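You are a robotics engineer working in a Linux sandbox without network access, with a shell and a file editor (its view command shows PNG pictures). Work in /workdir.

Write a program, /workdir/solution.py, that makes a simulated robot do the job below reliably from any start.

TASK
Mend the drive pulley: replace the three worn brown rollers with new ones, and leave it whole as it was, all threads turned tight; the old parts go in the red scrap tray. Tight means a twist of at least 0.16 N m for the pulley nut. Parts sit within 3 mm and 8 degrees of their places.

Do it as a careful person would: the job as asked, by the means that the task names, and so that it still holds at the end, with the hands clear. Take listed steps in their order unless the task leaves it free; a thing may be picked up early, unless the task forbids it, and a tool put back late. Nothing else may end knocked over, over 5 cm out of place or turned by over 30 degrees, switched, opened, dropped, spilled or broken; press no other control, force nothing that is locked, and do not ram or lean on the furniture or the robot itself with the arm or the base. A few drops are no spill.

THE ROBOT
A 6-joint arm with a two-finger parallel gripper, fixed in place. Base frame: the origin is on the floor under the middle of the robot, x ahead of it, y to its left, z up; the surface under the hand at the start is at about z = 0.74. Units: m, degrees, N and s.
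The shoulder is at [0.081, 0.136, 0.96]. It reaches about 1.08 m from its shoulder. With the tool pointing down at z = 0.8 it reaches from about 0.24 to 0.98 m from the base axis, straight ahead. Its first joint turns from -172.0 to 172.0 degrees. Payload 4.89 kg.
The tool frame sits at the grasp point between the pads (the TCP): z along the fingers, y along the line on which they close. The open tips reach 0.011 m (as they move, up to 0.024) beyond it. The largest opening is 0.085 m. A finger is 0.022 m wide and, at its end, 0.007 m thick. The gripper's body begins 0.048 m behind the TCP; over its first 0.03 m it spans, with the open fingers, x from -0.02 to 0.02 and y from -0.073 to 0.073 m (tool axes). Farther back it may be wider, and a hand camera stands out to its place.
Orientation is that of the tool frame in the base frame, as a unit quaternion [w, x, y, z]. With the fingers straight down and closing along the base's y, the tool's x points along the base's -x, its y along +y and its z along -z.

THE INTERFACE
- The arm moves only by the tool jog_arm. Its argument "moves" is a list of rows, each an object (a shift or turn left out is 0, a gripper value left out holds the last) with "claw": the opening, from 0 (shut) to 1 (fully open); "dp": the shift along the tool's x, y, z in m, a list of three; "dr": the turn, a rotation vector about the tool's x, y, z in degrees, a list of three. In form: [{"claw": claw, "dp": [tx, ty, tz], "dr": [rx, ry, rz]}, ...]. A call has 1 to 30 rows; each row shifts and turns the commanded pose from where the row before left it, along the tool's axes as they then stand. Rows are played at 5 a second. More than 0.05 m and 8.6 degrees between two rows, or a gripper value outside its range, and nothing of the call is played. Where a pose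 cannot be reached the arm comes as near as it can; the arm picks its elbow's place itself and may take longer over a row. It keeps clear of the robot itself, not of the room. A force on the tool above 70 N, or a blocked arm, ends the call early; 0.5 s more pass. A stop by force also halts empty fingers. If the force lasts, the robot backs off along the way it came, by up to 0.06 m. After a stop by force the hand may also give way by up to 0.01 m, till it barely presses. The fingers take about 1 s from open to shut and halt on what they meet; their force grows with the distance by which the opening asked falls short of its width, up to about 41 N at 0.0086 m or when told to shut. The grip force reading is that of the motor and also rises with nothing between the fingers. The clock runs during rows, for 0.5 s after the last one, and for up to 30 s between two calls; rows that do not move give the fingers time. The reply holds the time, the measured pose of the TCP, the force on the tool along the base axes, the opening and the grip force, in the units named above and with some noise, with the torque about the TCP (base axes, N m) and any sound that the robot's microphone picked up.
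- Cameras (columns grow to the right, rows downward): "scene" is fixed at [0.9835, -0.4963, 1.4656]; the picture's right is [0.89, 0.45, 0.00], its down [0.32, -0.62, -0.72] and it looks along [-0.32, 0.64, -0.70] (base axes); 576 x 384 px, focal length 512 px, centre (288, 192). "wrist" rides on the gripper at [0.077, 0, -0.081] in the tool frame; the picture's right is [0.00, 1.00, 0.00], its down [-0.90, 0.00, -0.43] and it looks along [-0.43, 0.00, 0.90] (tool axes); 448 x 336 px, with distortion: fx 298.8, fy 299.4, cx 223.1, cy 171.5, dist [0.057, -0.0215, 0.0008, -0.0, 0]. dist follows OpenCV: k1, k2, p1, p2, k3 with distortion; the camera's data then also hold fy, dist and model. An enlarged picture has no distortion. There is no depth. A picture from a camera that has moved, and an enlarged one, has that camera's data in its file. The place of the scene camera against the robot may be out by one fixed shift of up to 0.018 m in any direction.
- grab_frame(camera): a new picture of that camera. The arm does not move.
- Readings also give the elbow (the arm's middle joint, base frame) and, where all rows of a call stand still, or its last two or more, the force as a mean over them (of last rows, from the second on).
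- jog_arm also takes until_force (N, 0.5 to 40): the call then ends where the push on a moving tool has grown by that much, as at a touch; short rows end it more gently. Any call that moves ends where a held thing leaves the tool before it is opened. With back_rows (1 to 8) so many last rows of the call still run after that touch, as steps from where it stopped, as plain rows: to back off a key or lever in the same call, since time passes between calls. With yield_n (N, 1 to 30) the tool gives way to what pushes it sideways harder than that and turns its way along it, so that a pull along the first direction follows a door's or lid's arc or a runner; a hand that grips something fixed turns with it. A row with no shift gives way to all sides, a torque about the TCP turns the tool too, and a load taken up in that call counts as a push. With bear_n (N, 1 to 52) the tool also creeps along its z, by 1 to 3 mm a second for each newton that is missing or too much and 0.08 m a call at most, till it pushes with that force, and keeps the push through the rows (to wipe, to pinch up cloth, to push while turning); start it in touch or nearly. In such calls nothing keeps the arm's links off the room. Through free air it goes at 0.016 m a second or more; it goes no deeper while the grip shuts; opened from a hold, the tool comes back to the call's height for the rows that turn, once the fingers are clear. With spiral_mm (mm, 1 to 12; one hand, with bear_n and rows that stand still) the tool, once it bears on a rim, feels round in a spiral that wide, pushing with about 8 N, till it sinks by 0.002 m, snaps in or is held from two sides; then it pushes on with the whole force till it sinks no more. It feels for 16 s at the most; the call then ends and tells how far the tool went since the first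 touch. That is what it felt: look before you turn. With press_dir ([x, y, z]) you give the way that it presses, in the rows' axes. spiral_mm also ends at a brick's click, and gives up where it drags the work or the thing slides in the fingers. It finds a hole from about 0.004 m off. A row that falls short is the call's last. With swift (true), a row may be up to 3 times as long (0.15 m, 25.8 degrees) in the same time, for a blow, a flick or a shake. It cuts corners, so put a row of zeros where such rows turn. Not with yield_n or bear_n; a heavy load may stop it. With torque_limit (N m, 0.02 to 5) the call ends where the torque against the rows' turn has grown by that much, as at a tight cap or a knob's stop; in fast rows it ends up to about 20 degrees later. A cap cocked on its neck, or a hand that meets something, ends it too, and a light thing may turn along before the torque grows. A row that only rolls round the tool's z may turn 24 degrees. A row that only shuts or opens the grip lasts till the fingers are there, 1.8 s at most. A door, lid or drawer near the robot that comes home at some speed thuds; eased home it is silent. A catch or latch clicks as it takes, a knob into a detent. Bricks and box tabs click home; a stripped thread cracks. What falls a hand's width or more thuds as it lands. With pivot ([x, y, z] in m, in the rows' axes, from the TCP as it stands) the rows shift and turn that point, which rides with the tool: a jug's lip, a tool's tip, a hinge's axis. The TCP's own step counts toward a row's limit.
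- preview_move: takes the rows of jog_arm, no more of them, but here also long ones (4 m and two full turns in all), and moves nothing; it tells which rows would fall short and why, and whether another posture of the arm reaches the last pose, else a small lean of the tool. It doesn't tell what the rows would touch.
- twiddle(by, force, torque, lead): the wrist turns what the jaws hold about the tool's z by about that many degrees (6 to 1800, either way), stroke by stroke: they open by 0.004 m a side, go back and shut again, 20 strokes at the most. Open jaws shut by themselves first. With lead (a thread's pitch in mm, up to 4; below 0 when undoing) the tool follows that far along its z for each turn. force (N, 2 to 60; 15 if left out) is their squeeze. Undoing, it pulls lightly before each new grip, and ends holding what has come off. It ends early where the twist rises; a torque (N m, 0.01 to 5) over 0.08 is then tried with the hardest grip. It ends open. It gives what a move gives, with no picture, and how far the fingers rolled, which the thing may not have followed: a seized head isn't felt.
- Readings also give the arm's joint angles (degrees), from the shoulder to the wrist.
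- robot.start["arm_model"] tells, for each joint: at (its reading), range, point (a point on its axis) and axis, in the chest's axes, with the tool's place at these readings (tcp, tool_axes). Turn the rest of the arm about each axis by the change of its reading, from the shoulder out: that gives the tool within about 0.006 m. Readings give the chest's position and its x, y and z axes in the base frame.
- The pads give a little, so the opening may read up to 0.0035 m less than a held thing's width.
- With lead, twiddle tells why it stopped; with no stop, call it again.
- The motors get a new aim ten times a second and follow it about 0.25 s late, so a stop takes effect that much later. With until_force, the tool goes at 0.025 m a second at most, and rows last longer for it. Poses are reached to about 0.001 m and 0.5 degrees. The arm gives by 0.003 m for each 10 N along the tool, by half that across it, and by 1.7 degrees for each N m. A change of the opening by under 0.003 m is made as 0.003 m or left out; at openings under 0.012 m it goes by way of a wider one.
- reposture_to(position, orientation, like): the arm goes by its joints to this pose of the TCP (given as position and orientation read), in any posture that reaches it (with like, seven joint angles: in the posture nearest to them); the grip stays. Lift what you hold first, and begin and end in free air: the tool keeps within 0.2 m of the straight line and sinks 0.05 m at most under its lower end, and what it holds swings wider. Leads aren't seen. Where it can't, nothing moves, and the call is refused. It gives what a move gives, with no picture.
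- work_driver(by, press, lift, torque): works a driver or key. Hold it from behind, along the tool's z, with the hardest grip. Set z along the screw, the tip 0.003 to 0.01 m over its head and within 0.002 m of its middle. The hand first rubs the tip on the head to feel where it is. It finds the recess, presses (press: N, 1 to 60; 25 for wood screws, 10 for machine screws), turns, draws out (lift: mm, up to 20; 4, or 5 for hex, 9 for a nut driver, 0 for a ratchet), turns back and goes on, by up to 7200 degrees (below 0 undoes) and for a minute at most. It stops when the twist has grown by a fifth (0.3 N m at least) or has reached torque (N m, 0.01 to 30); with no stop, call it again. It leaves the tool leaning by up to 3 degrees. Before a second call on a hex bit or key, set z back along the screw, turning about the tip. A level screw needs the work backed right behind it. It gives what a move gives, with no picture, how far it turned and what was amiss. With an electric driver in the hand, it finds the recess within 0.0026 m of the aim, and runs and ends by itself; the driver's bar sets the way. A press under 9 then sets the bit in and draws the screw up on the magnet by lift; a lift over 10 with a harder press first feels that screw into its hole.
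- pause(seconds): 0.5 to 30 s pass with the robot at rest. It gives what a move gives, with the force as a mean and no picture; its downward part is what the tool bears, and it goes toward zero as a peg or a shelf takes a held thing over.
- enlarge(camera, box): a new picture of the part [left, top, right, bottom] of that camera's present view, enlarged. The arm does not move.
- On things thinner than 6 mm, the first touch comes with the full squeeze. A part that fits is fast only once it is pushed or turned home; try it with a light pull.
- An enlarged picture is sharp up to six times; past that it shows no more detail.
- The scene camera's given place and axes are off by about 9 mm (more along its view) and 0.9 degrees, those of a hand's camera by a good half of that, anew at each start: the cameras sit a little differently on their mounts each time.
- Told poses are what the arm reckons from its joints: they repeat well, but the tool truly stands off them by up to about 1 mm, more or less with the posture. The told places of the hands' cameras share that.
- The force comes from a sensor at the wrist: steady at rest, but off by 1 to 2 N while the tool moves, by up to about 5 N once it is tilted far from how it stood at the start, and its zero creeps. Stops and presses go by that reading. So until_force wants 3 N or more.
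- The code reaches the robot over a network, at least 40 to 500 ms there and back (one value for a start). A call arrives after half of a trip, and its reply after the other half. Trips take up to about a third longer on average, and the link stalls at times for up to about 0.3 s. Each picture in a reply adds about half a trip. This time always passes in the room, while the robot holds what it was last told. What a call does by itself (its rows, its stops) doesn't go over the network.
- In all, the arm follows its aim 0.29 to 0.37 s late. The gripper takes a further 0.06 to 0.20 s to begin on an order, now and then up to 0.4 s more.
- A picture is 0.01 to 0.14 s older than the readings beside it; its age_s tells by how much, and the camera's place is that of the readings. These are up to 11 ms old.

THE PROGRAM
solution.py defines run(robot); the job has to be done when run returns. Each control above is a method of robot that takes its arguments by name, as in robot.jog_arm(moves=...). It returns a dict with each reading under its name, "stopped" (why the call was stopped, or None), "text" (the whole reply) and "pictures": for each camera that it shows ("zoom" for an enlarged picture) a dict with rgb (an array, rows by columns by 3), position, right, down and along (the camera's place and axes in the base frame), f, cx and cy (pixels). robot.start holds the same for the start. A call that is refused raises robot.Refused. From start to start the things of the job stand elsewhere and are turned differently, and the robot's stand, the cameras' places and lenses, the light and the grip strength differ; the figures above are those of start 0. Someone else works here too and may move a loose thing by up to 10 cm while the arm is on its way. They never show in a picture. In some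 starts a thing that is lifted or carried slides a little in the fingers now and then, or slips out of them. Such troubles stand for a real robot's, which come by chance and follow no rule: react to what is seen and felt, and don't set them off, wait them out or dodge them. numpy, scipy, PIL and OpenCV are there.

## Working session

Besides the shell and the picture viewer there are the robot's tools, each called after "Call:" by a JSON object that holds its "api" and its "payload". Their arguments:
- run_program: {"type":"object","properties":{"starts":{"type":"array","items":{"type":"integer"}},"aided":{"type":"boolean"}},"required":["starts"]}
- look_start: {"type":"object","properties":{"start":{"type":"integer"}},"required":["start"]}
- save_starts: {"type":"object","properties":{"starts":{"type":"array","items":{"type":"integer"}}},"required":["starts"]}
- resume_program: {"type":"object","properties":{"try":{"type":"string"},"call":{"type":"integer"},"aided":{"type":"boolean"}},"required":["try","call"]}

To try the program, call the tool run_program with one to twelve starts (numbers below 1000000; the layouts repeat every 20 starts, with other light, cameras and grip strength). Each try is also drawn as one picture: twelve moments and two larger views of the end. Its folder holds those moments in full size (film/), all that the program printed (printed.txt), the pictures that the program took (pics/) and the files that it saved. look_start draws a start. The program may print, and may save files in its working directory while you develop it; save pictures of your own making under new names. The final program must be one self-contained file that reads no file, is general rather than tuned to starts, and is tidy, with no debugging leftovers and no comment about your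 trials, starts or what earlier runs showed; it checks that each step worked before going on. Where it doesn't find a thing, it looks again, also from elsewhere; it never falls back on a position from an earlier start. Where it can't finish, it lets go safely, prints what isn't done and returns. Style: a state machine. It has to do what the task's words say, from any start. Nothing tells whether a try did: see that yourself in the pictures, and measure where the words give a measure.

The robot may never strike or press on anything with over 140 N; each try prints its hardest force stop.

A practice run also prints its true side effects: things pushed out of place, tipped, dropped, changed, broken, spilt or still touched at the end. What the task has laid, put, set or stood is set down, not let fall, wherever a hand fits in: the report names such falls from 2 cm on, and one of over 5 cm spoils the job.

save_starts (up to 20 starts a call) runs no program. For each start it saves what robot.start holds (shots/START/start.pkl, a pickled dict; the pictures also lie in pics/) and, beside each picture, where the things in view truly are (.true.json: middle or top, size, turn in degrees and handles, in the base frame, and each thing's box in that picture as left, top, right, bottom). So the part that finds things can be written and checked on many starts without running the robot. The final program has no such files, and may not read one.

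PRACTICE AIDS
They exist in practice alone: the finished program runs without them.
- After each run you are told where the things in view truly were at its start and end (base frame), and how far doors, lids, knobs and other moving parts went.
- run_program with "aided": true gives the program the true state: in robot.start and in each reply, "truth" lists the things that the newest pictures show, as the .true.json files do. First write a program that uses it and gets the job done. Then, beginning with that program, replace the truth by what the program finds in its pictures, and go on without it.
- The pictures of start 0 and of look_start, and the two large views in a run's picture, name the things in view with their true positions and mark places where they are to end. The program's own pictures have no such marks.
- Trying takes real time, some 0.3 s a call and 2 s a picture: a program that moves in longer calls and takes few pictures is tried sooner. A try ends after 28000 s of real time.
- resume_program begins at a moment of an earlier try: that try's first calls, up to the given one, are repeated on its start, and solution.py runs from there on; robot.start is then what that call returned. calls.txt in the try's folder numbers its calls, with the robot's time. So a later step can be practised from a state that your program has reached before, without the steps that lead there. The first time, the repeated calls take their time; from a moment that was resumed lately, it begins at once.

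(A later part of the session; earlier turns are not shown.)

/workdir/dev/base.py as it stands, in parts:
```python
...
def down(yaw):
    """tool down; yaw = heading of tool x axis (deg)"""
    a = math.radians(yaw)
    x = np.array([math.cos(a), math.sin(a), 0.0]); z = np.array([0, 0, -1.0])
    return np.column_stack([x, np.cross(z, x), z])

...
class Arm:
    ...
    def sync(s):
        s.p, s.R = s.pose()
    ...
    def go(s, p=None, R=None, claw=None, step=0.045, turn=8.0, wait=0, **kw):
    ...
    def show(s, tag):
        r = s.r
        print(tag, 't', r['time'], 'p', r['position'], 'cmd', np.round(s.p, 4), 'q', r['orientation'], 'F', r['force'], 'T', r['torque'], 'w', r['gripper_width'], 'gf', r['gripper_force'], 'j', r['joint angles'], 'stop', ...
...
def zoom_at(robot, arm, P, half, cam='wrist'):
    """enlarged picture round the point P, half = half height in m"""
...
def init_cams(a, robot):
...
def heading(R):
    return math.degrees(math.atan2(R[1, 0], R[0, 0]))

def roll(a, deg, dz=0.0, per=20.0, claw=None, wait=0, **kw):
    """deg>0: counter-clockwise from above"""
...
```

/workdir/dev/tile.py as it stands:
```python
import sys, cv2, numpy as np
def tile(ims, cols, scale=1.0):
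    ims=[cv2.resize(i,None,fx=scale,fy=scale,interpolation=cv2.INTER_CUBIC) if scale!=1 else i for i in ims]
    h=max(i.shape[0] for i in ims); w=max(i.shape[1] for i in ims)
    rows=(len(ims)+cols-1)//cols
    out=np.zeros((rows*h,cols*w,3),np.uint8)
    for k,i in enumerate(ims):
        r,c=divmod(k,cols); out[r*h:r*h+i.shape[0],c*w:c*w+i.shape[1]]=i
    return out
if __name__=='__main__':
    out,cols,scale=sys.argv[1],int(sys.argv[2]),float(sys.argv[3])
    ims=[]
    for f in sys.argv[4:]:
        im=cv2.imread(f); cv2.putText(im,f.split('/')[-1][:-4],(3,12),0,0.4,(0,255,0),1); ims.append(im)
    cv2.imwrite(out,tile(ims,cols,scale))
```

```bash
cd /workdir; cat > dev/pp.sh <<'EOF'
#!/bin/bash
cut -c1-${2:-330} $1/printed.txt | sed 's/ q \[[^]]*\]//; s/ stop None//; s/j \[.*, \([-0-9.]*\)\]/j7 \1/'
EOF
chmod +x dev/pp.sh; dev/pp.sh runs/006_start0;  P=runs/006_start0/pics; python3 dev/tile.py pics/t.png 4 1 $(ls $P/*.png | tail -n +3)
```

```text
dict_keys(['stopped', 'text', 'taken', 'truth', 'pictures'])
still t 100.7 p [0.6476, 0.0527, 0.8838] cmd [0.6476 0.0527 0.8837] F [0.3, 0.5, -0.2] T [-0.07, 0.04, -0.03] w 0.0188 gf 40.8 j7 -172.8
still t 101.6 p [0.6477, 0.0527, 0.8838] cmd [0.6476 0.0527 0.8837] F [0.2, 0.4, 0.0] T [-0.06, 0.03, -0.02] w 0.0188 gf 40.6 j7 -172.8
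still t 102.6 p [0.6476, 0.0527, 0.8838] cmd [0.6476 0.0527 0.8837] F [0.2, 0.2, -0.1] T [-0.03, 0.02, -0.02] w 0.0188 gf 40.8 j7 -172.8
still t 103.5 p [0.6477, 0.0527, 0.8838] cmd [0.6476 0.0527 0.8837] F [0.0, 0.4, -0.2] T [-0.06, -0.01, -0.02] w 0.0188 gf 41.3 j7 -172.8
over t 108.8 p [0.8002, 0.0196, 0.7848] cmd [0.8   0.02  0.785] F [0.3, 0.3, 0.2] T [-0.05, 0.03, 0.02] w 0.0188 gf 40.6 j7 -8.9
touch t 111.0 p [0.8004, 0.0197, 0.77] cmd [0.8004 0.0197 0.77  ] F [0.3, -0.2, 0.3] T [0.01, 0.02, 0.01] w 0.0188 gf 40.6 j7 -8.9 stop stopped in row 8: the force on the tool changed by as much as was asked; the commanded pose now lies on the row's line, as far along a
still t 112.1 p [0.8004, 0.0197, 0.77] cmd [0.8004 0.0197 0.77  ] F [0.2, 0.1, 0.5] T [-0.02, 0.01, 0.0] w 0.0188 gf 41.1 j7 -8.9
still t 113.2 p [0.8004, 0.0197, 0.77] cmd [0.8004 0.0197 0.77  ] F [0.1, 0.0, 0.4] T [-0.01, 0.0, 0.01] w 0.0188 gf 40.8 j7 -8.9
still t 114.3 p [0.8004, 0.0197, 0.77] cmd [0.8004 0.0197 0.77  ] F [0.0, 0.2, 0.5] T [-0.04, -0.02, 0.01] w 0.0188 gf 40.9 j7 -8.9
open t 115.4 p [0.8004, 0.0197, 0.77] cmd [0.8004 0.0197 0.77  ] F [0.0, 0.1, 0.6] T [-0.02, -0.02, 0.01] w 0.034 gf 0.0 j7 -8.9
[{'name': 'pulley nut', 'centre': [0.8, 0.02, 0.746], 'size': [0.024, 0.024, 0.013], 'yaw': 30.0, 'tilt': 0, 'foot_top_z': [0.74, 0.753]}]
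at t 121.6 p [0.6475, 0.0529, 0.8371] cmd [0.6472 0.0529 0.837 ] F [0.5, 0.1, 0.2] T [-0.03, 0.08, 0.01] w 0.034 gf 0.1 j7 -8.0
grip t 123.1 p [0.6474, 0.0529, 0.8371] cmd [0.6472 0.0529 0.837 ] F [0.2, -0.2, 0.5] T [0.01, 0.03, 0.01] w 0.0213 gf 40.6 j7 -8.0
up t 125.3 p [0.6474, 0.0525, 0.8754] cmd [0.6472 0.0529 0.875 ] F [0.1, 0.1, -0.3] T [0.0, 0.01, -0.02] w 0.0213 gf 40.6 j7 -8.0
[{'name': 'spacer ring', 'centre': [0.647, 0.052, 0.855], 'size': [0.022, 0.022, 0.012], 'yaw': -45.0, 'tilt': 0, 'foot_top_z': [0.849, 0.861]}]
touch t 130.4 p [0.7997, 0.0803, 0.7639] cmd [0.7997 0.0803 0.7639] F [0.6, 0.4, 1.4] T [-0.06, 0.04, 0.01] w 0.0 gf 31.9 j7 -4.2 stop stopped in row 10: the force on the tool changed by as much as was asked; the commanded pose now lies on the row's line, as far a
open t 131.9 p [0.7997, 0.0803, 0.7639] cmd [0.7997 0.0803 0.7639] F [0.6, 0.0, 0.6] T [0.0, 0.07, 0.01] w 0.038 gf 0.0 j7 -4.2
[{'name': 'spacer ring', 'centre': [0.735, 0.052, 0.746], 'size': [0.022, 0.022, 0.012], 'yaw': -60.0, 'tilt': 180, 'foot_top_z': [0.74, 0.752]}]
tips on plate t 141.2 p [0.6473, 0.0528, 0.8219] cmd [0.6473 0.0528 0.8219] F [0.1, -0.2, 0.7] T [0.04, -0.01, 0.02] w 0.038 gf 0.4 j7 -8.0 stop stopped in row 12: the force on the tool changed by as much as was asked; the commanded pose now lies on the row's line, 
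at t 142.5 p [0.6473, 0.0529, 0.8238] cmd [0.6472 0.0529 0.8244] F [0.1, -0.1, 0.0] T [0.02, 0.01, 0.0] w 0.038 gf 0.1 j7 -8.0
grip t 144.0 p [0.6473, 0.053, 0.8238] cmd [0.6472 0.0529 0.8244] F [0.2, 0.1, 0.3] T [0.03, 0.02, 0.0] w 0.0268 gf 40.7 j7 -8.0
up t 148.0 p [0.6468, 0.0529, 0.8851] cmd [0.6472 0.0529 0.885 ] F [0.5, 0.2, -2.2] T [-0.03, 0.07, -0.03] w 0.0268 gf 40.7 j7 -8.0
[{'name': 'ramp plate', 'centre': [0.646, 0.053, 0.865], 'size': [0.103, 0.103, 0.014], 'yaw': -45.0, 'tilt': 0, 'foot_top_z': [0.858, 0.872]}]
touch t 153.5 p [0.78, 0.1701, 0.7675] cmd [0.78   0.1701 0.7675] F [0.1, 0.0, -1.7] T [0.0, 0.02, 0.02] w 0.0268 gf 41.0 j7 2.8 stop stopped in row 9: the force on the tool changed by as much as was asked; the commanded pose now lies on the row's line, as far alon
open t 154.8 p [0.78, 0.17, 0.7676] cmd [0.78   0.1701 0.7675] F [0.3, 0.1, 0.4] T [-0.01, 0.03, 0.01] w 0.0428 gf 0.1 j7 2.8
[{'name': 'ramp plate', 'centre': [0.779, 0.17, 0.747], 'size': [0.103, 0.103, 0.014], 'yaw': -45.0, 'tilt': 0, 'foot_top_z': [0.74, 0.754]}]
[{'name': 'white roller', 'centre': [0.677, 0.061, 0.786], 'size': [0.02, 0.02, 0.015], 'yaw': 15.0, 'tilt': 90, 'foot_top_z': [0.776, 0.796]}, {'name': 'white roller', 'centre': [0.625, 0.075, 0.786], 'size': [0.02, 0.02, 0.015], 'yaw': 135.0, 'tilt': 90, 'foot_top_z': [0.776, 0.796]}, {'name': 'white roller', 'centre': [0.639,
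top t 160.1 p [0.6976, 0.0534, 0.8899] cmd [0.6972 0.0529 0.89  ] F [0.5, 1.1, -1.2] T [-0.14, 0.17, 0.07] w 0.0851 gf 0.0 j7 -5.5
```

View /workdir/pics/t.png

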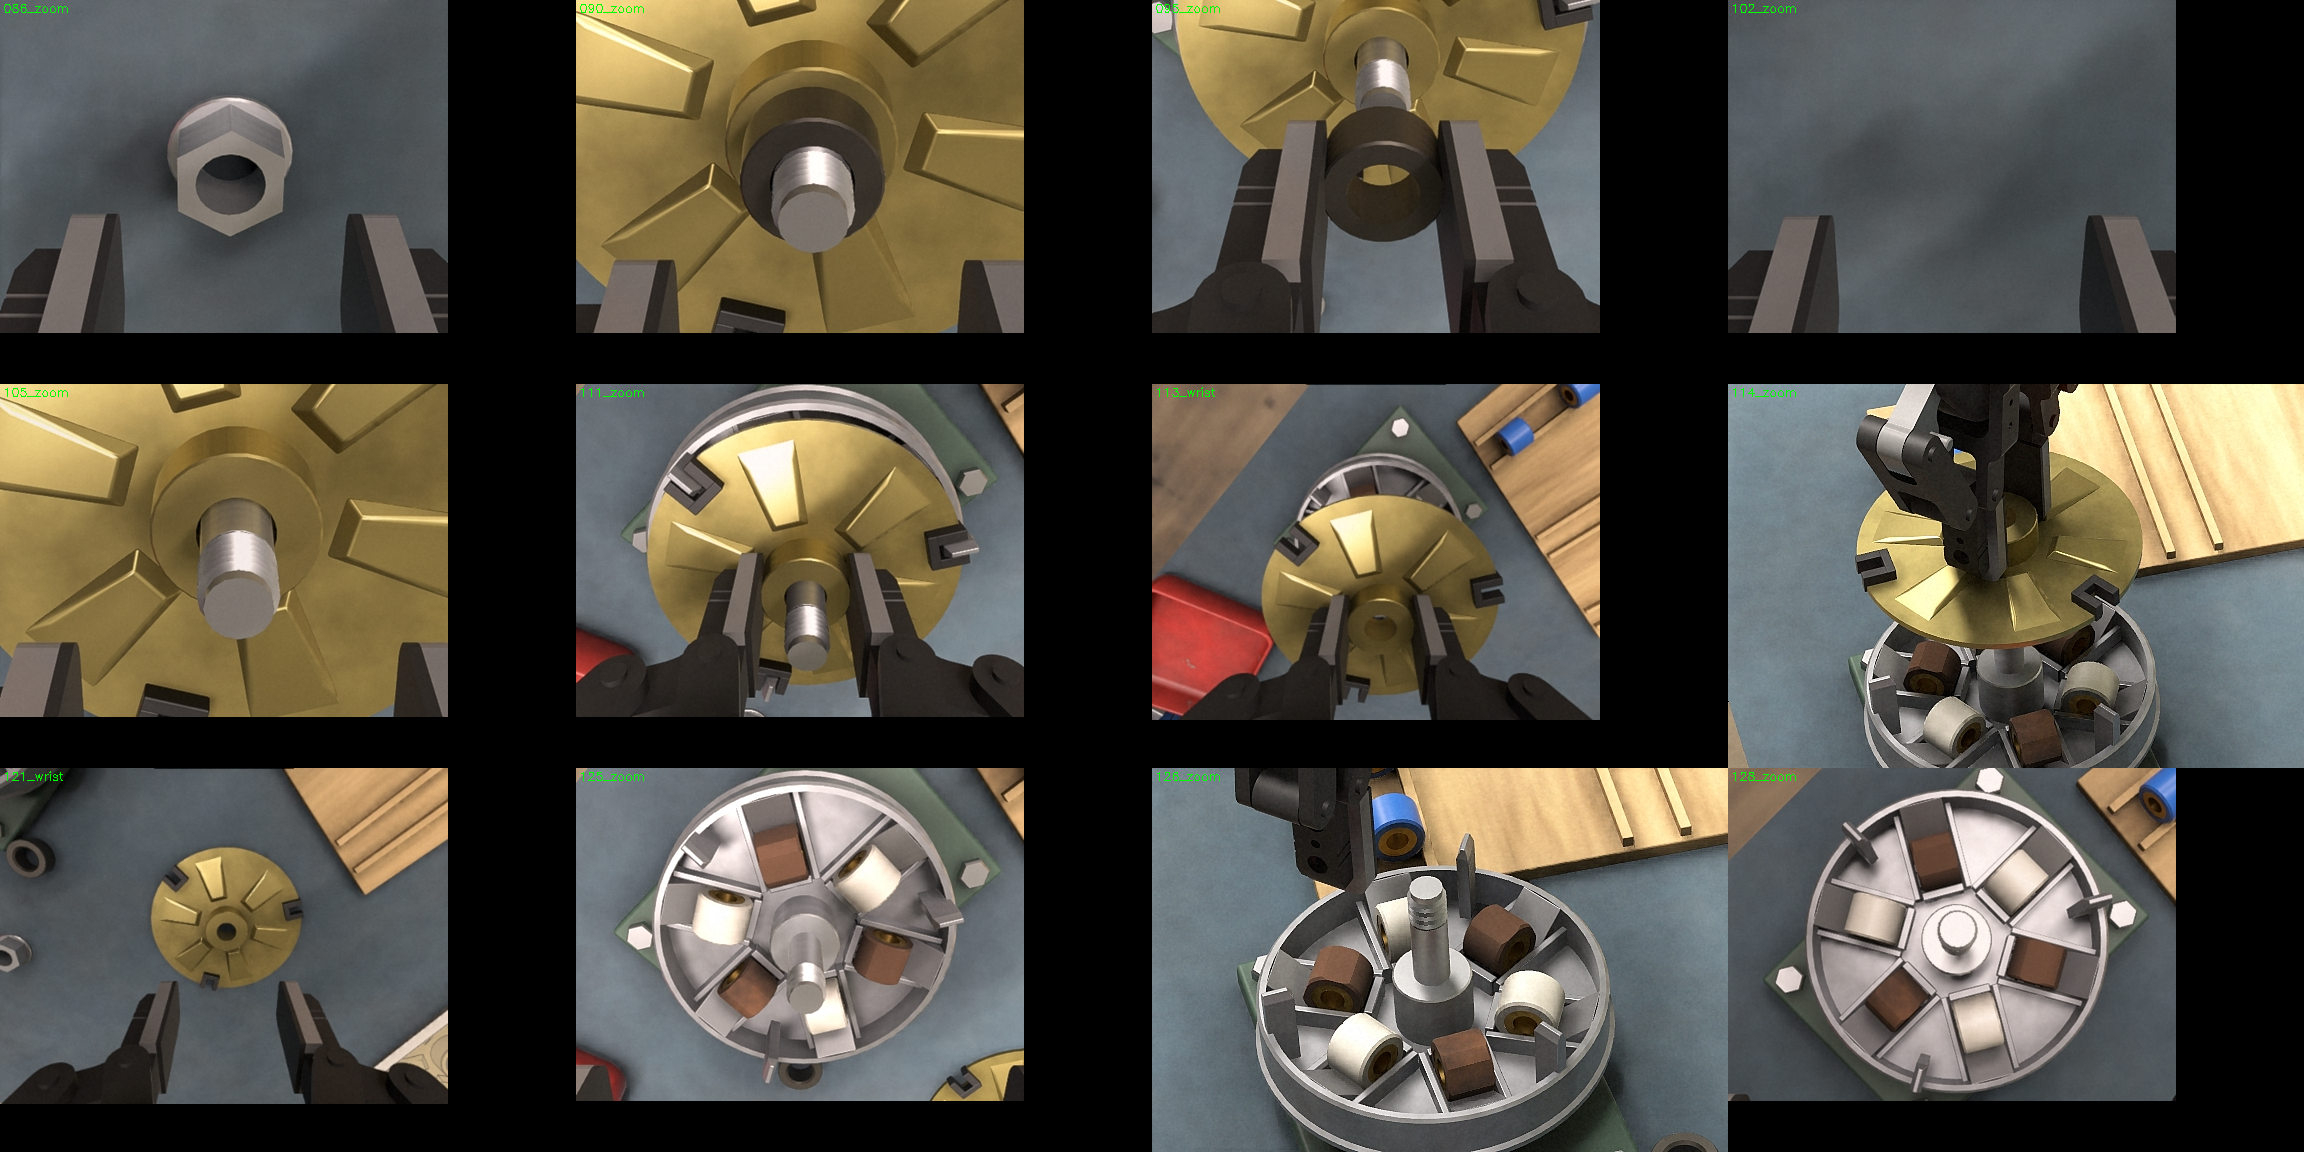

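```bash
cd /workdir; python3 -c "
import pickle,numpy as np
from scipy.spatial.transform import Rotation as Rot
for i in range(0,20,2):
    s=pickle.load(open(f'shots/{i}/start.pkl','rb'))
    q=s['orientation']; R=Rot.from_quat([q[1],q[2],q[3],q[0]]).as_matrix(); w=s['pictures']['wrist']
    print(i,np.round(R.T@(w['position']-s['position']),4),np.round(R.T@w['along'],4),w['f'],w['fy'],w['cx'],w['cy'],w['dist'],s['pictures']['scene']['f'], 'dist' in s['pictures']['scene'], s['arm_model']['range'][6])
"
cat > dev/e5.py <<'EOF'
def mv(a, p=None, R=None, **kw):
    p = a.p.copy() if p is None else p
    R = a.R.copy() if R is None else R
    a.sync()
    r = a.go(p, R, **kw)
    if r['stopped']: print('STOP', r['stopped'])
    return r

def turn_to(a, h):
    """roll in place to heading h (deg, unwrapped near 180)"""
    a.sync()
    cur = heading(a.R) % 360
    roll(a, h - cur); a.sync()

def view(robot, a, P, h, dist, tilt, halves):
    R = down(h) @ Rot.from_rotvec([0, tilt, 0], degrees=True).as_matrix()
    ax = np.array([-0.43, 0, 0.903])
    p = np.array(P) - R @ (a.cam_t + ax * dist)
    mv(a, p, R, wait=1)
    for hf in halves: zoom_at(robot, a, P, hf)

def run(robot):
    a = Arm(robot); init_cams(a, robot)
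    c = np.array([0.6472, 0.0529]); C = [*c, 0.79]
    for h in (180, 90, 20, 90, 180, 270, 330, 270):
        view(robot, a, C, h, 0.21, 0, [0.065])
    view(robot, a, C, 180, 0.40, 0, [0.1])
    view(robot, a, C, 180, 0.21, 25.4, [0.06, 0.025])
    view(robot, a, C, 195, 0.21, -20, [0.06, 0.035])
    view(robot, a, [*c, 0.82], 195, 0.18, -45, [0.045, 0.02])
    view(robot, a, [*c, 0.82], 135, 0.18, -45, [0.045])
    view(robot, a, C, 180, 0.25, 0, [])
    for P, hs in (([0.779, 0.17, 0.745], [0.06]), ([0.8, 0.02, 0.746], [0.018]), ([0.735, 0.052, 0.746], [0.018]), ([0.554, 0.176, 0.756], [0.02, 0.07]), ([0.77, -0.112, 0.754], [0.08])):
        view(robot, a, P, 180, 0.26, 0, [])
        view(robot, a, P, 180, 0.21, 0, hs)
        view(robot, a, P, 240, 0.21, -20, hs)
        view(robot, a, P, 180, 0.21, 25.4, hs)
        view(robot, a, P, 180, 0.26, 0, [])
    view(robot, a, [0.64, 0.2, 0.75], 180, 0.35, 0, [0.14])
    for cl in (1.0, 0.5, 0.3, 0.0):
        a.go(claw=cl); a.show('claw')
        robot.enlarge(camera='wrist', box=[112, 168, 336, 336])
    a.go(claw=0.4)
    mv(a, [0.75, -0.05, 0.9], down(117))
    zoom_at(robot, a, a.p + [0,0,0.02], 0.07, 'scene')
    a.go(claw=0.2)
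    zoom_at(robot, a, a.p + [0,0,0.02], 0.07, 'scene')
    mv(a, [0.75, -0.05, 0.9], down(207))
    zoom_at(robot, a, a.p + [0,0,0.02], 0.07, 'scene')
    mv(a, [*c, 0.89], down(180))
EOF
cat dev/base.py dev/e5.py > solution.py; tail -2 runs/006_start0/calls.txt
```

```text
0 [ 0.0767  0.0011 -0.0816] [-4.298e-01 -8.000e-04  9.030e-01] 298.8 299.4 223.1 171.5 [ 0.057  -0.0215  0.0008 -0.      0.    ] 511.9 False [-175.0, 175.0]
2 [ 0.0785 -0.0006 -0.0816] [-0.43    0.0022  0.9028] 298.8 299.4 223.1 171.5 [ 0.057  -0.0215  0.0008 -0.      0.    ] 527.5 False [-175.0, 175.0]
4 [ 0.0767 -0.0012 -0.0819] [-4.317e-01  4.000e-04  9.020e-01] 298.8 299.4 223.1 171.5 [ 0.057  -0.0215  0.0008 -0.      0.    ] 527.5 False [-175.0, 175.0]
6 [ 0.0765 -0.0008 -0.0819] [-4.310e-01 -9.000e-04  9.023e-01] 298.8 299.4 223.1 171.5 [ 0.057  -0.0215  0.0008 -0.      0.    ] 511.1 False [-175.0, 175.0]
8 [ 0.0761  0.0001 -0.0816] [-0.4316 -0.0012  0.9021] 298.8 299.4 223.1 171.5 [ 0.057  -0.0215  0.0008 -0.      0.    ] 527.5 False [-175.0, 175.0]
10 [ 0.078  -0.0006 -0.0817] [-0.4315 -0.0011  0.9021] 298.8 299.4 223.1 171.5 [ 0.057  -0.0215  0.0008 -0.      0.    ] 523.0 False [-175.0, 175.0]
12 [ 0.076   0.0005 -0.0818] [-4.301e-01 -4.000e-04  9.028e-01] 298.8 299.4 223.1 171.5 [ 0.057  -0.0215  0.0008 -0.      0.    ] 510.7 False [-175.0, 175.0]
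14 [ 0.0783  0.0002 -0.0818] [-0.4315 -0.0013  0.9021] 298.8 299.4 223.1 171.5 [ 0.057  -0.0215  0.0008 -0.      0.    ] 472.7 False [-175.0, 175.0]
16 [ 0.0776  0.0007 -0.0817] [-4.304e-01  2.000e-04  9.027e-01] 298.8 299.4 223.1 171.5 [ 0.057  -0.0215  0.0008 -0.      0.    ] 514.8 False [-175.0, 175.0]
18 [ 0.0765 -0.0014 -0.082 ] [-4.313e-01  7.000e-04  9.022e-01] 298.8 299.4 223.1 171.5 [ 0.057  -0.0215  0.0008 -0.      0.    ] 527.5 False [-175.0, 175.0]
102 160.2 s enlarge
103 161.7 s jog_arm
```

Call:
{"api": "resume_program", "payload": {"try": "006_start0", "call": 103, "aided": true}}

```text
start 0: the program ran to its end; ended at 270 s after 93 calls; force stops 0; side effects: none; picture: runs/007_start0/film.png
truly, at the start (base frame, m): new blue roller middle [0.526, 0.21, 0.756], turned -140.0 degrees; new blue roller middle [0.554, 0.176, 0.756], turned -140.0 degrees; new blue roller middle [0.582, 0.142, 0.756], turned -140.0 degrees; ramp plate middle [0.647, 0.053, 0.804], turned -45.0 degrees; spacer ring middle [0.647, 0.053, 0.817], turned -45.0 degrees; pulley nut middle [0.647, 0.053, 0.829], turned -45.0 degrees; red scrap tray top [0.77, -0.112, 0.744], turned -29.0 degrees; roller board middle [0.623, 0.233, 0.745], turned -50.0 degrees; brass thumb nut middle [0.477, 0.34, 0.764], turned -45.0 degrees; red scrap tray middle [0.77, -0.112, 0.754], turned -29.0 degrees; brass thumb nut middle [0.442, 0.375, 0.764], turned -45.0 degrees
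truly, at the end (base frame, m): new blue roller middle [0.554, 0.176, 0.756], turned -140.0 degrees; new blue roller middle [0.582, 0.142, 0.756], turned -140.0 degrees; white roller middle [0.677, 0.061, 0.786], turned 15.0 degrees; white roller middle [0.625, 0.075, 0.786], turned 135.0 degrees; white roller middle [0.639, 0.023, 0.786], turned -105.0 degrees; ramp plate middle [0.78, 0.17, 0.747], turned -45.0 degrees; spacer ring middle [0.799, 0.081, 0.746], turned -45.0 degrees; pulley nut middle [0.8, 0.02, 0.746], turned 30.0 degrees; worn brown roller middle [0.669, 0.031, 0.786], turned -45.0 degrees; worn brown roller middle [0.655, 0.083, 0.786], turned 75.0 degrees; worn brown roller middle [0.617, 0.045, 0.786], turned -165.0 degrees; red scrap tray top [0.77, -0.112, 0.744], turned -29.0 degrees; roller board middle [0.623, 0.233, 0.745], turned -50.0 degrees; red scrap tray middle [0.77, -0.112, 0.754], turned -29.0 degrees; yellow air inlet middle [0.538, 0.411, 0.766], turned -45.0 degrees; nut board middle [0.473, 0.408, 0.748], turned -45.0 degrees
dict_keys(['stopped', 'text', 'taken', 'truth', 'pictures'])
claw t 255.6 p [0.566, 0.1993, 0.9834] cmd [0.5666 0.199  0.9845] q [-0.001, 0.001, 1.0, -0.002] F [0.5, -0.4, -0.1] T [0.07, 0.06, 0.0] w 0.0851 gf 0.0 j [7.3, 9.1, 0.0, 104.0, 112.9, 90.1, 7.4] stop None
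claw t 257.4 p [0.566, 0.1993, 0.9834] cmd [0.5666 0.199  0.9845] q [-0.001, 0.001, 1.0, -0.002] F [0.4, -0.4, 0.1] T [0.06, 0.04, 0.0] w 0.0428 gf 0.0 j [7.3, 9.1, 0.0, 104.0, 112.9, 90.1, 7.4] stop None
claw t 258.8 p [0.566, 0.1993, 0.9834] cmd [0.5666 0.199  0.9845] q [-0.001, 0.001, 1.0, -0.002] F [0.5, -0.4, 0.0] T [0.07, 0.05, 0.0] w 0.0256 gf 0.2 j [7.3, 9.1, 0.0, 104.0, 112.9, 90.1, 7.4] stop None
claw t 260.2 p [0.566, 0.1993, 0.9834] cmd [0.5666 0.199  0.9845] q [-0.001, 0.001, 1.0, -0.002] F [0.6, -0.5, -0.1] T [0.07, 0.07, 0.01] w 0.0 gf 32.6 j [7.3, 9.1, 0.0, 104.0, 112.9, 90.1, 7.4] stop None
```

```bash
cd /workdir; P=runs/007_start0/pics; ls $P/*.png | xargs -n1 basename | tr '\n' ' '; python3 dev/tile.py pics/t.png 4 1 $(ls $P/*zoom.png | head -16);  python3 dev/tile.py pics/t2.png 5 0.8 $(ls $P/*zoom.png | tail -n +17)
```

```text
131_wrist.png 132_scene.png 134_zoom.png 136_zoom.png 138_zoom.png 141_zoom.png 143_zoom.png 145_zoom.png 148_zoom.png 150_zoom.png 152_zoom.png 154_zoom.png 155_zoom.png 158_zoom.png 159_zoom.png 161_zoom.png 162_zoom.png 164_zoom.png 169_zoom.png 171_zoom.png 173_zoom.png 177_zoom.png 180_zoom.png 182_zoom.png 186_zoom.png 188_zoom.png 191_zoom.png 195_zoom.png 196_zoom.png 198_zoom.png 199_zoom.png 201_zoom.png 202_zoom.png 207_zoom.png 209_zoom.png 211_zoom.png 215_zoom.png 217_zoom.png 219_zoom.png 221_zoom.png 223_zoom.png 226_zoom.png 228_zoom.png 231_zoom.png 
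```

View /workdir/pics/t.png

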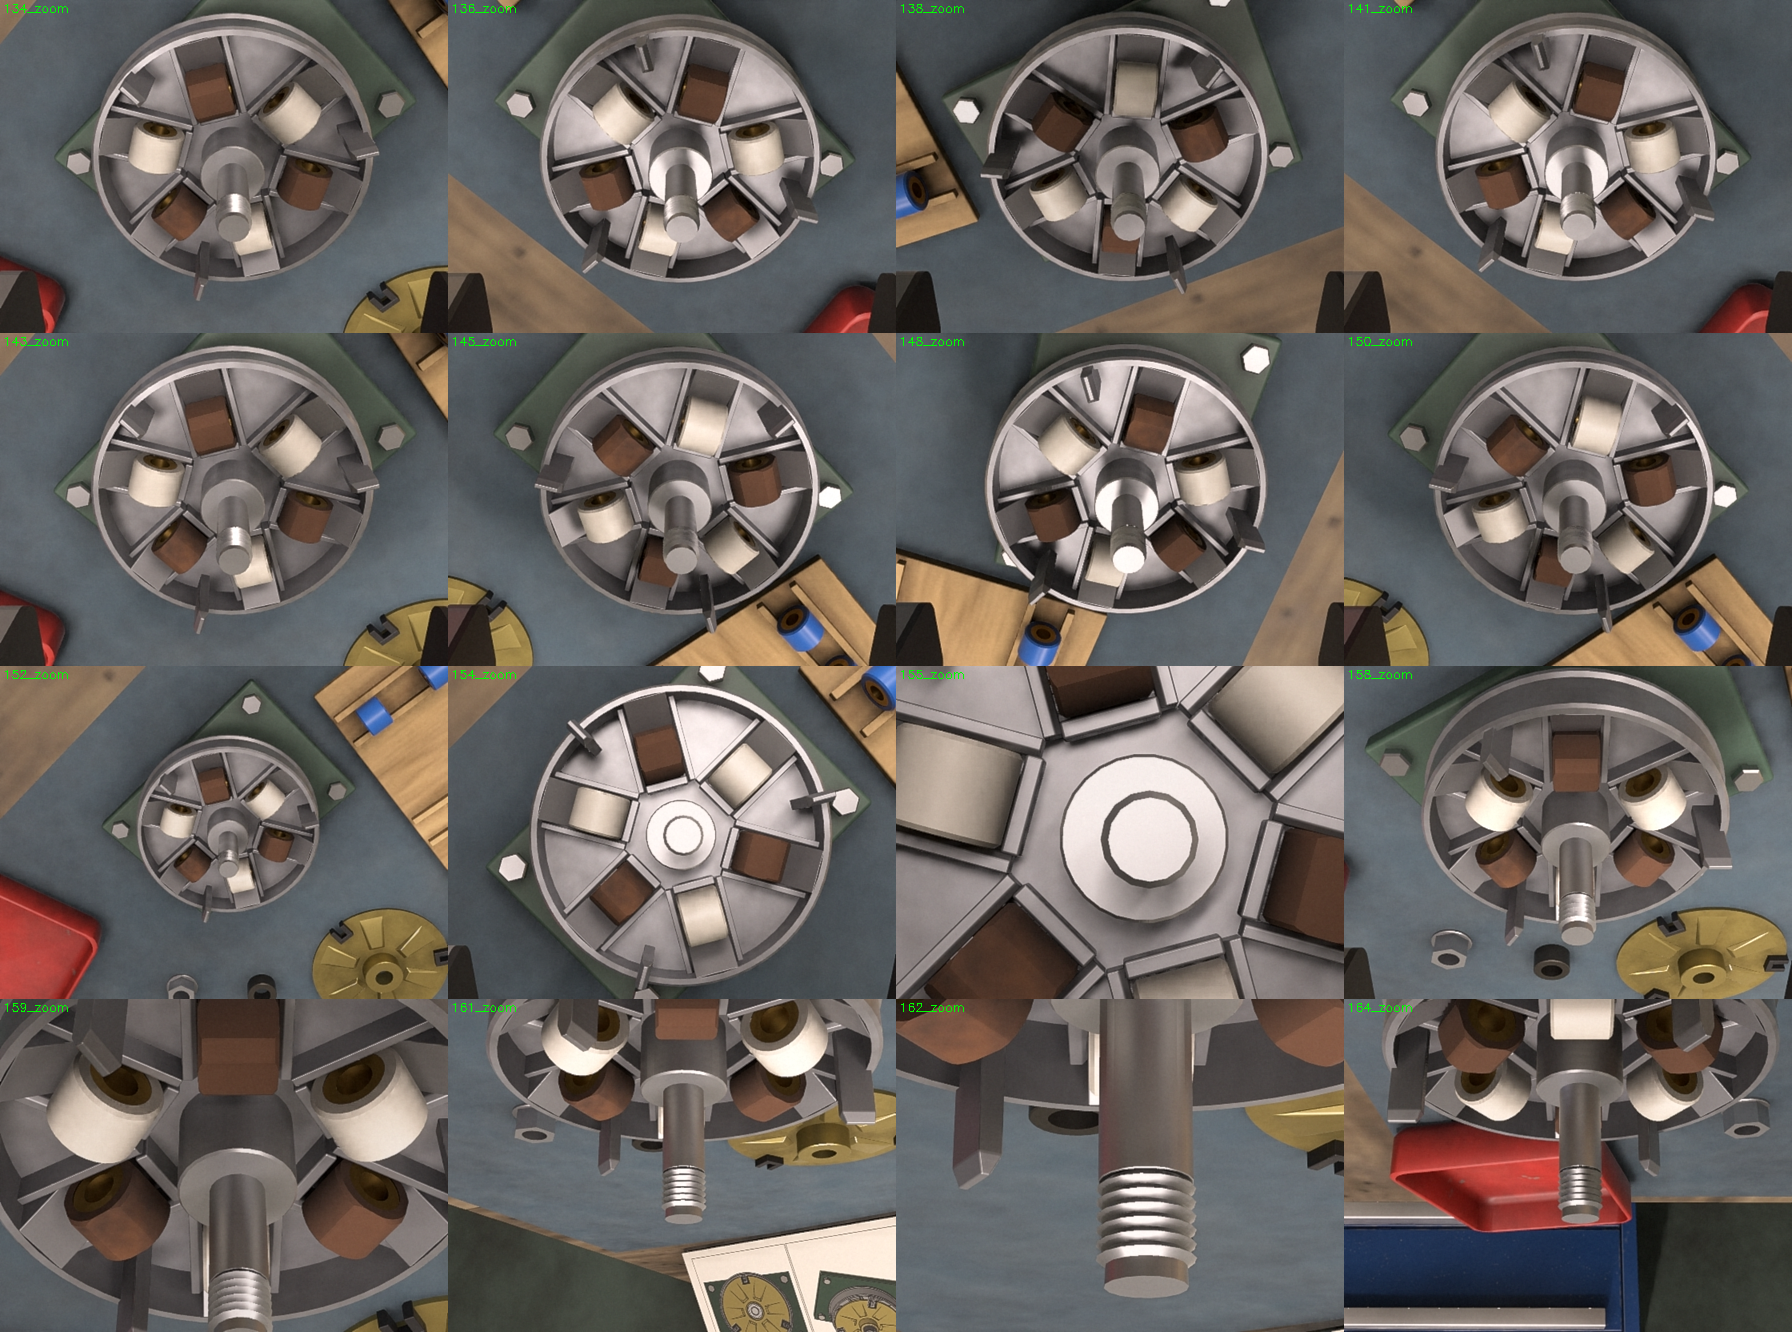

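View /workdir/pics/t2.png

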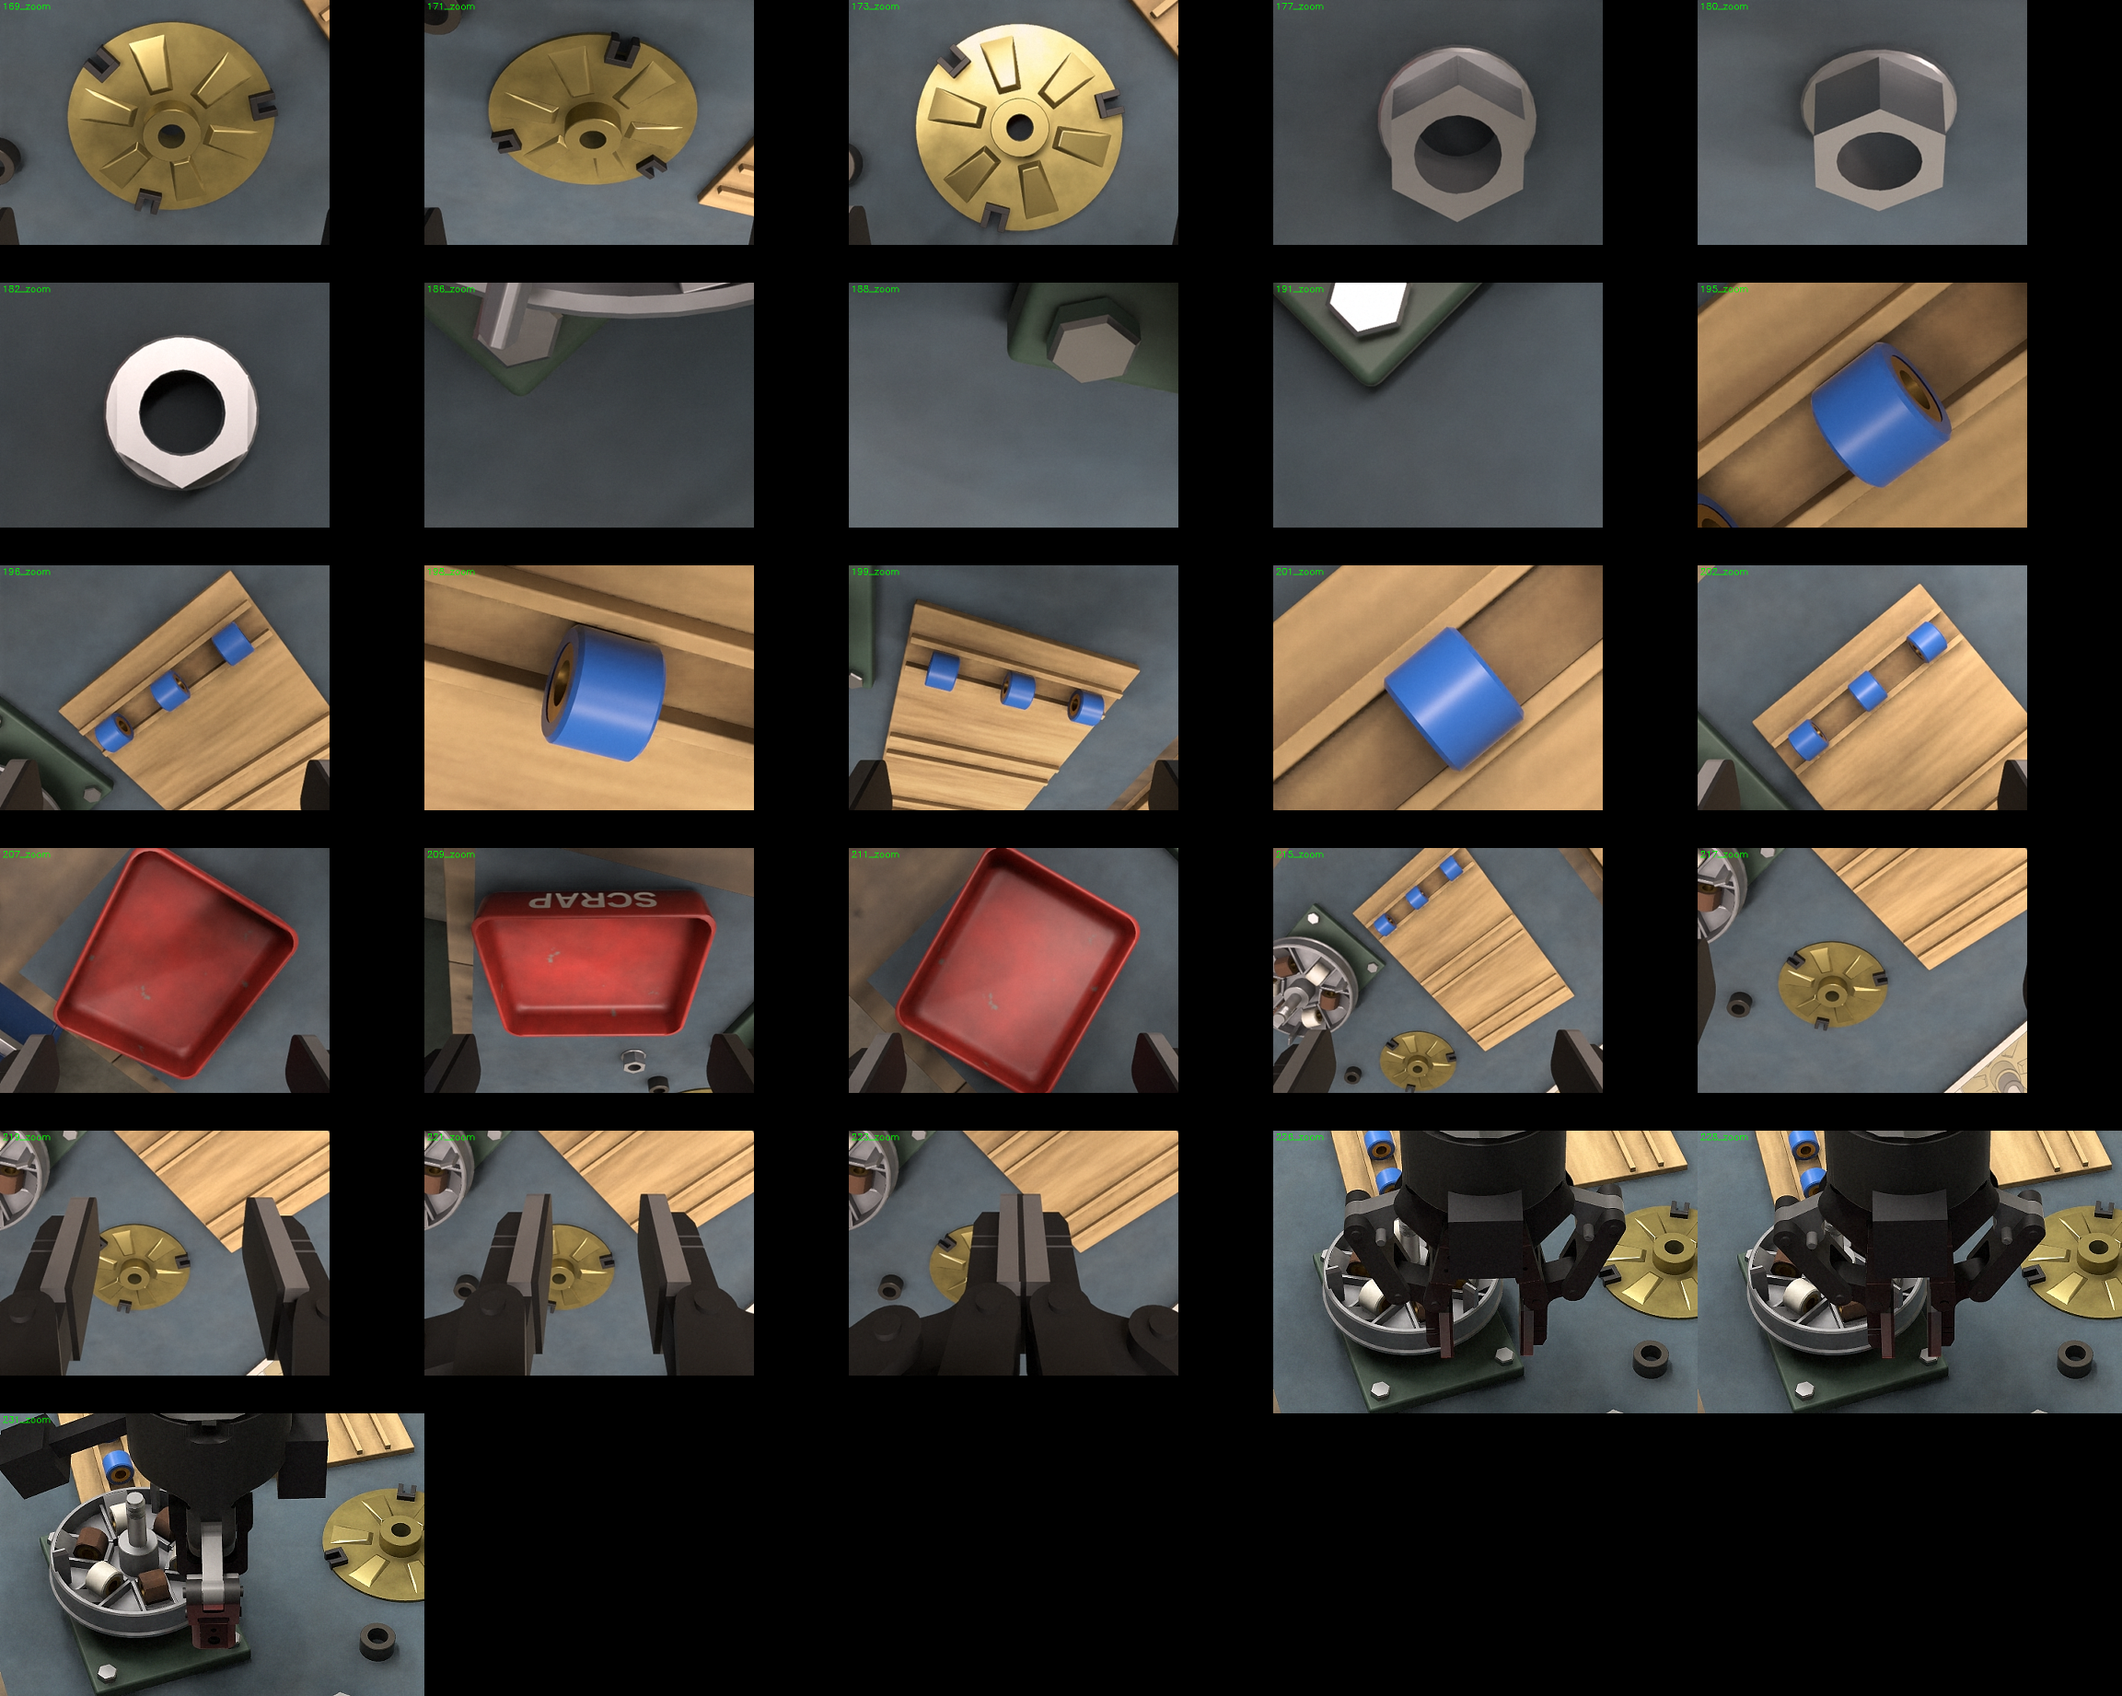

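```bash
cd /workdir; cat > dev/meas.py <<'EOF'
import json, cv2, math, numpy as np
from scipy.spatial.transform import Rotation as Rot
from scipy.optimize import least_squares
from scipy.ndimage import map_coordinates
def load(path):
    d = json.load(open(path + '.json')); d = {k: (np.array(v) if isinstance(v, list) else v) for k, v in d.items()}
    d['rgb'] = cv2.imread(path + '.png')[..., ::-1].copy(); d['name'] = path.split('/')[-1]; return d
def cam(pic, fix):
    R = np.column_stack([pic['right'], pic['down'], pic['along']])
    U, _, V = np.linalg.svd(R); R = U @ V
    return pic['position'] + R @ (fix[:3] * 1e-3), R @ Rot.from_rotvec(fix[3:6], degrees=True).as_matrix()
def proj(pic, fix, P):
    t, R = cam(pic, fix); c = (np.atleast_2d(P) - t) @ R
    k = 1 + (fix[6] * 0.01 if len(fix) > 6 else 0)
    return np.stack([pic['cx'] + k * pic['f'] * c[:, 0] / c[:, 2], pic['cy'] + k * pic['f'] * c[:, 1] / c[:, 2]], -1)
def circle(r, z, n=48, c=(0, 0)):
    a = np.arange(n) * 2 * np.pi / n
    return np.stack([c[0] + r * np.cos(a), c[1] + r * np.sin(a), z + 0 * a], 1), np.stack([-np.sin(a), np.cos(a), 0 * a], 1)
def line(A, B, n=8):
    A, B = np.array(A, float), np.array(B, float); s = (np.arange(n) + 0.5)[:, None] / n
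    return A + s * (B - A), np.tile((B - A) / np.linalg.norm(B - A), (n, 1))
def poly(pts, n=6):
    return cat([line(pts[i], pts[(i + 1) % len(pts)], n) for i in range(len(pts))])
def ngon(k, r, z, a0=0, c=(0, 0), n=6):
    a = np.radians(a0) + np.arange(k) * 2 * np.pi / k
    return poly(np.stack([c[0] + r * np.cos(a), c[1] + r * np.sin(a), z + 0 * a], 1), n)
def cat(l): return np.vstack([x[0] for x in l]), np.vstack([x[1] for x in l])
def rz(e, deg):
    R = Rot.from_euler('z', deg, degrees=True).as_matrix(); return e[0] @ R.T, e[1] @ R.T
def place(e, x, y, z, yaw):
    P, T = rz(e, yaw); return (P + [x, y, z]) * 1e-3, T
def search(pic, uv, nrm, L):
    if 'g' not in pic: pic['g'] = cv2.GaussianBlur(np.sqrt(pic['rgb'].astype(np.float32)), (0, 0), 0.7)
    s = np.arange(-L, L + 0.01, 0.25); tn = np.stack([-nrm[:, 1], nrm[:, 0]], 1)
    prof = 0
    for o in (-1.5, 0, 1.5):
        q = uv[:, None] + s[None, :, None] * nrm[:, None] + o * tn[:, None]
        prof = prof + cv2.remap(pic['g'], q[..., 0].astype(np.float32), q[..., 1].astype(np.float32), cv2.INTER_CUBIC)
    g = np.linalg.norm(np.gradient(prof / 3, axis=1), axis=2) * 4
    i = np.argmax(g * np.exp(-0.5 * (s / L) ** 2), 1)
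    ok = (i > 0) & (i < len(s) - 1) & (g[np.arange(len(i)), i] > 0.2)
    h, w = pic['rgb'].shape[:2]
    ok &= (uv[:, 0] > 3) & (uv[:, 0] < w - 4) & (uv[:, 1] > 3) & (uv[:, 1] < h - 4)
    return uv + s[i][:, None] * nrm, ok
def fit(pics, model, par, free, Ls=(8, 5, 3, 2, 1.5), verbose=True):
    par = dict(par)
    def fx(p): return np.array([p[k] for k in ('tx', 'ty', 'tz', 'rx', 'ry', 'rz', 'kf')])
    for L in Ls:
        P, T = model(par); obs = []
        for pic in pics:
            uv = proj(pic, fx(par), P); t = proj(pic, fx(par), P + 1e-4 * T) - uv; t /= np.linalg.norm(t, axis=1)[:, None] + 1e-12
            n = np.stack([-t[:, 1], t[:, 0]], 1); q, ok = search(pic, uv, n, L); obs.append((q, n, ok))
        def res(x):
            p = {**par, **dict(zip(free, x))}; P, _ = model(p)
            return np.concatenate([((proj(pic, fx(p), P) - q) * n).sum(1)[ok] for pic, (q, n, ok) in zip(pics, obs)])
        s = least_squares(res, [par[k] for k in free], loss='cauchy', f_scale=max(0.4, L / 5), diff_step=None, x_scale=1.0)
        par.update(zip(free, s.x))
    if verbose: print({k: round(float(par[k]), 2) for k in free}, 'median', np.median(np.abs(s.fun)).round(2), len(s.fun))
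    return par
def draw(pics, model, par, scale=2):
    out = []
    fix = np.array([par[k] for k in ('tx', 'ty', 'tz', 'rx', 'ry', 'rz', 'kf')])
    for pic in pics:
        im = cv2.resize(pic['rgb'][..., ::-1], None, fx=scale, fy=scale, interpolation=cv2.INTER_CUBIC)
        for u, v in (proj(pic, fix, model(par)[0]) + 0.5) * scale - 0.5:
            if abs(u) < 5000 and abs(v) < 5000: cv2.circle(im, (int(u * 16), int(v * 16)), 14, (0, 255, 0), -1, cv2.LINE_AA, 4)
        out.append(im)
    return out
def tri(obs, fix):
    A = np.zeros((3, 3)); b = np.zeros(3)
    for pic, uv in obs:
        t, R = cam(pic, fix); d = R @ [(uv[0] - pic['cx']) / pic['f'], (uv[1] - pic['cy']) / pic['f'], 1]; d /= np.linalg.norm(d)
        M = np.eye(3) - np.outer(d, d); A += M; b += M @ t
    return np.linalg.solve(A, b)
EOF
cat > dev/m1.py <<'EOF'
from meas import *; from tile import tile
import pickle
D='../runs/007_start0/pics/'
pics={n:load(D+f'{n}_zoom') for n in (134,136,138,141,143,145,148,150,152,154,155,158,159,161,162,164)}
# shaft top centre by hand
pts={134:(232,226),136:(234,227),138:(233,226),145:(233,226),148:(232,226),152:(229,203),154:(236,169),155:(254,174),158:(232,269),161:(236,218),162:(251,283),164:(236,218)}
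def res(x):
    return np.concatenate([proj(pics[n],x[:6],x[6:]*1e-3)[0]-uv for n,uv in pts.items()])
s=least_squares(res,[0,0,0,0,0,0,647,53,833]); print(s.x.round(2),np.abs(s.fun).max())
par=dict(zip(('tx','ty','tz','rx','ry','rz','x','y','zs'),s.x)); par.update(kf=0,yaw=-45,rs=5.1,rb=12,zb=796,ro=54,ri=52,zr=786,bo=48,zbo=752,rbo=6,abo=0)
def model(p):
    e=[circle(p['rs'],p['zs'],32),circle(p['rb'],p['zb'],48),circle(p['ro'],p['zr'],90),circle(p['ri'],p['zr'],90)]
    return place(cat(e),p['x'],p['y'],0,p['yaw'])
L=list(pics.values())
cv2.imwrite('../pics/t.png',tile(draw([pics[n] for n in (134,154,158,161)],model,par,1.5),2))
pickle.dump(par,open('par1.pkl','wb'))
EOF
cd dev; python3 m1.py
```

```text
[-2.1400e+00 -6.3000e-01 -5.4400e+00  5.0000e-02  2.0000e-02 -5.6000e-01
  6.4725e+02  5.3850e+01  8.3384e+02] 2.321304562065393
```

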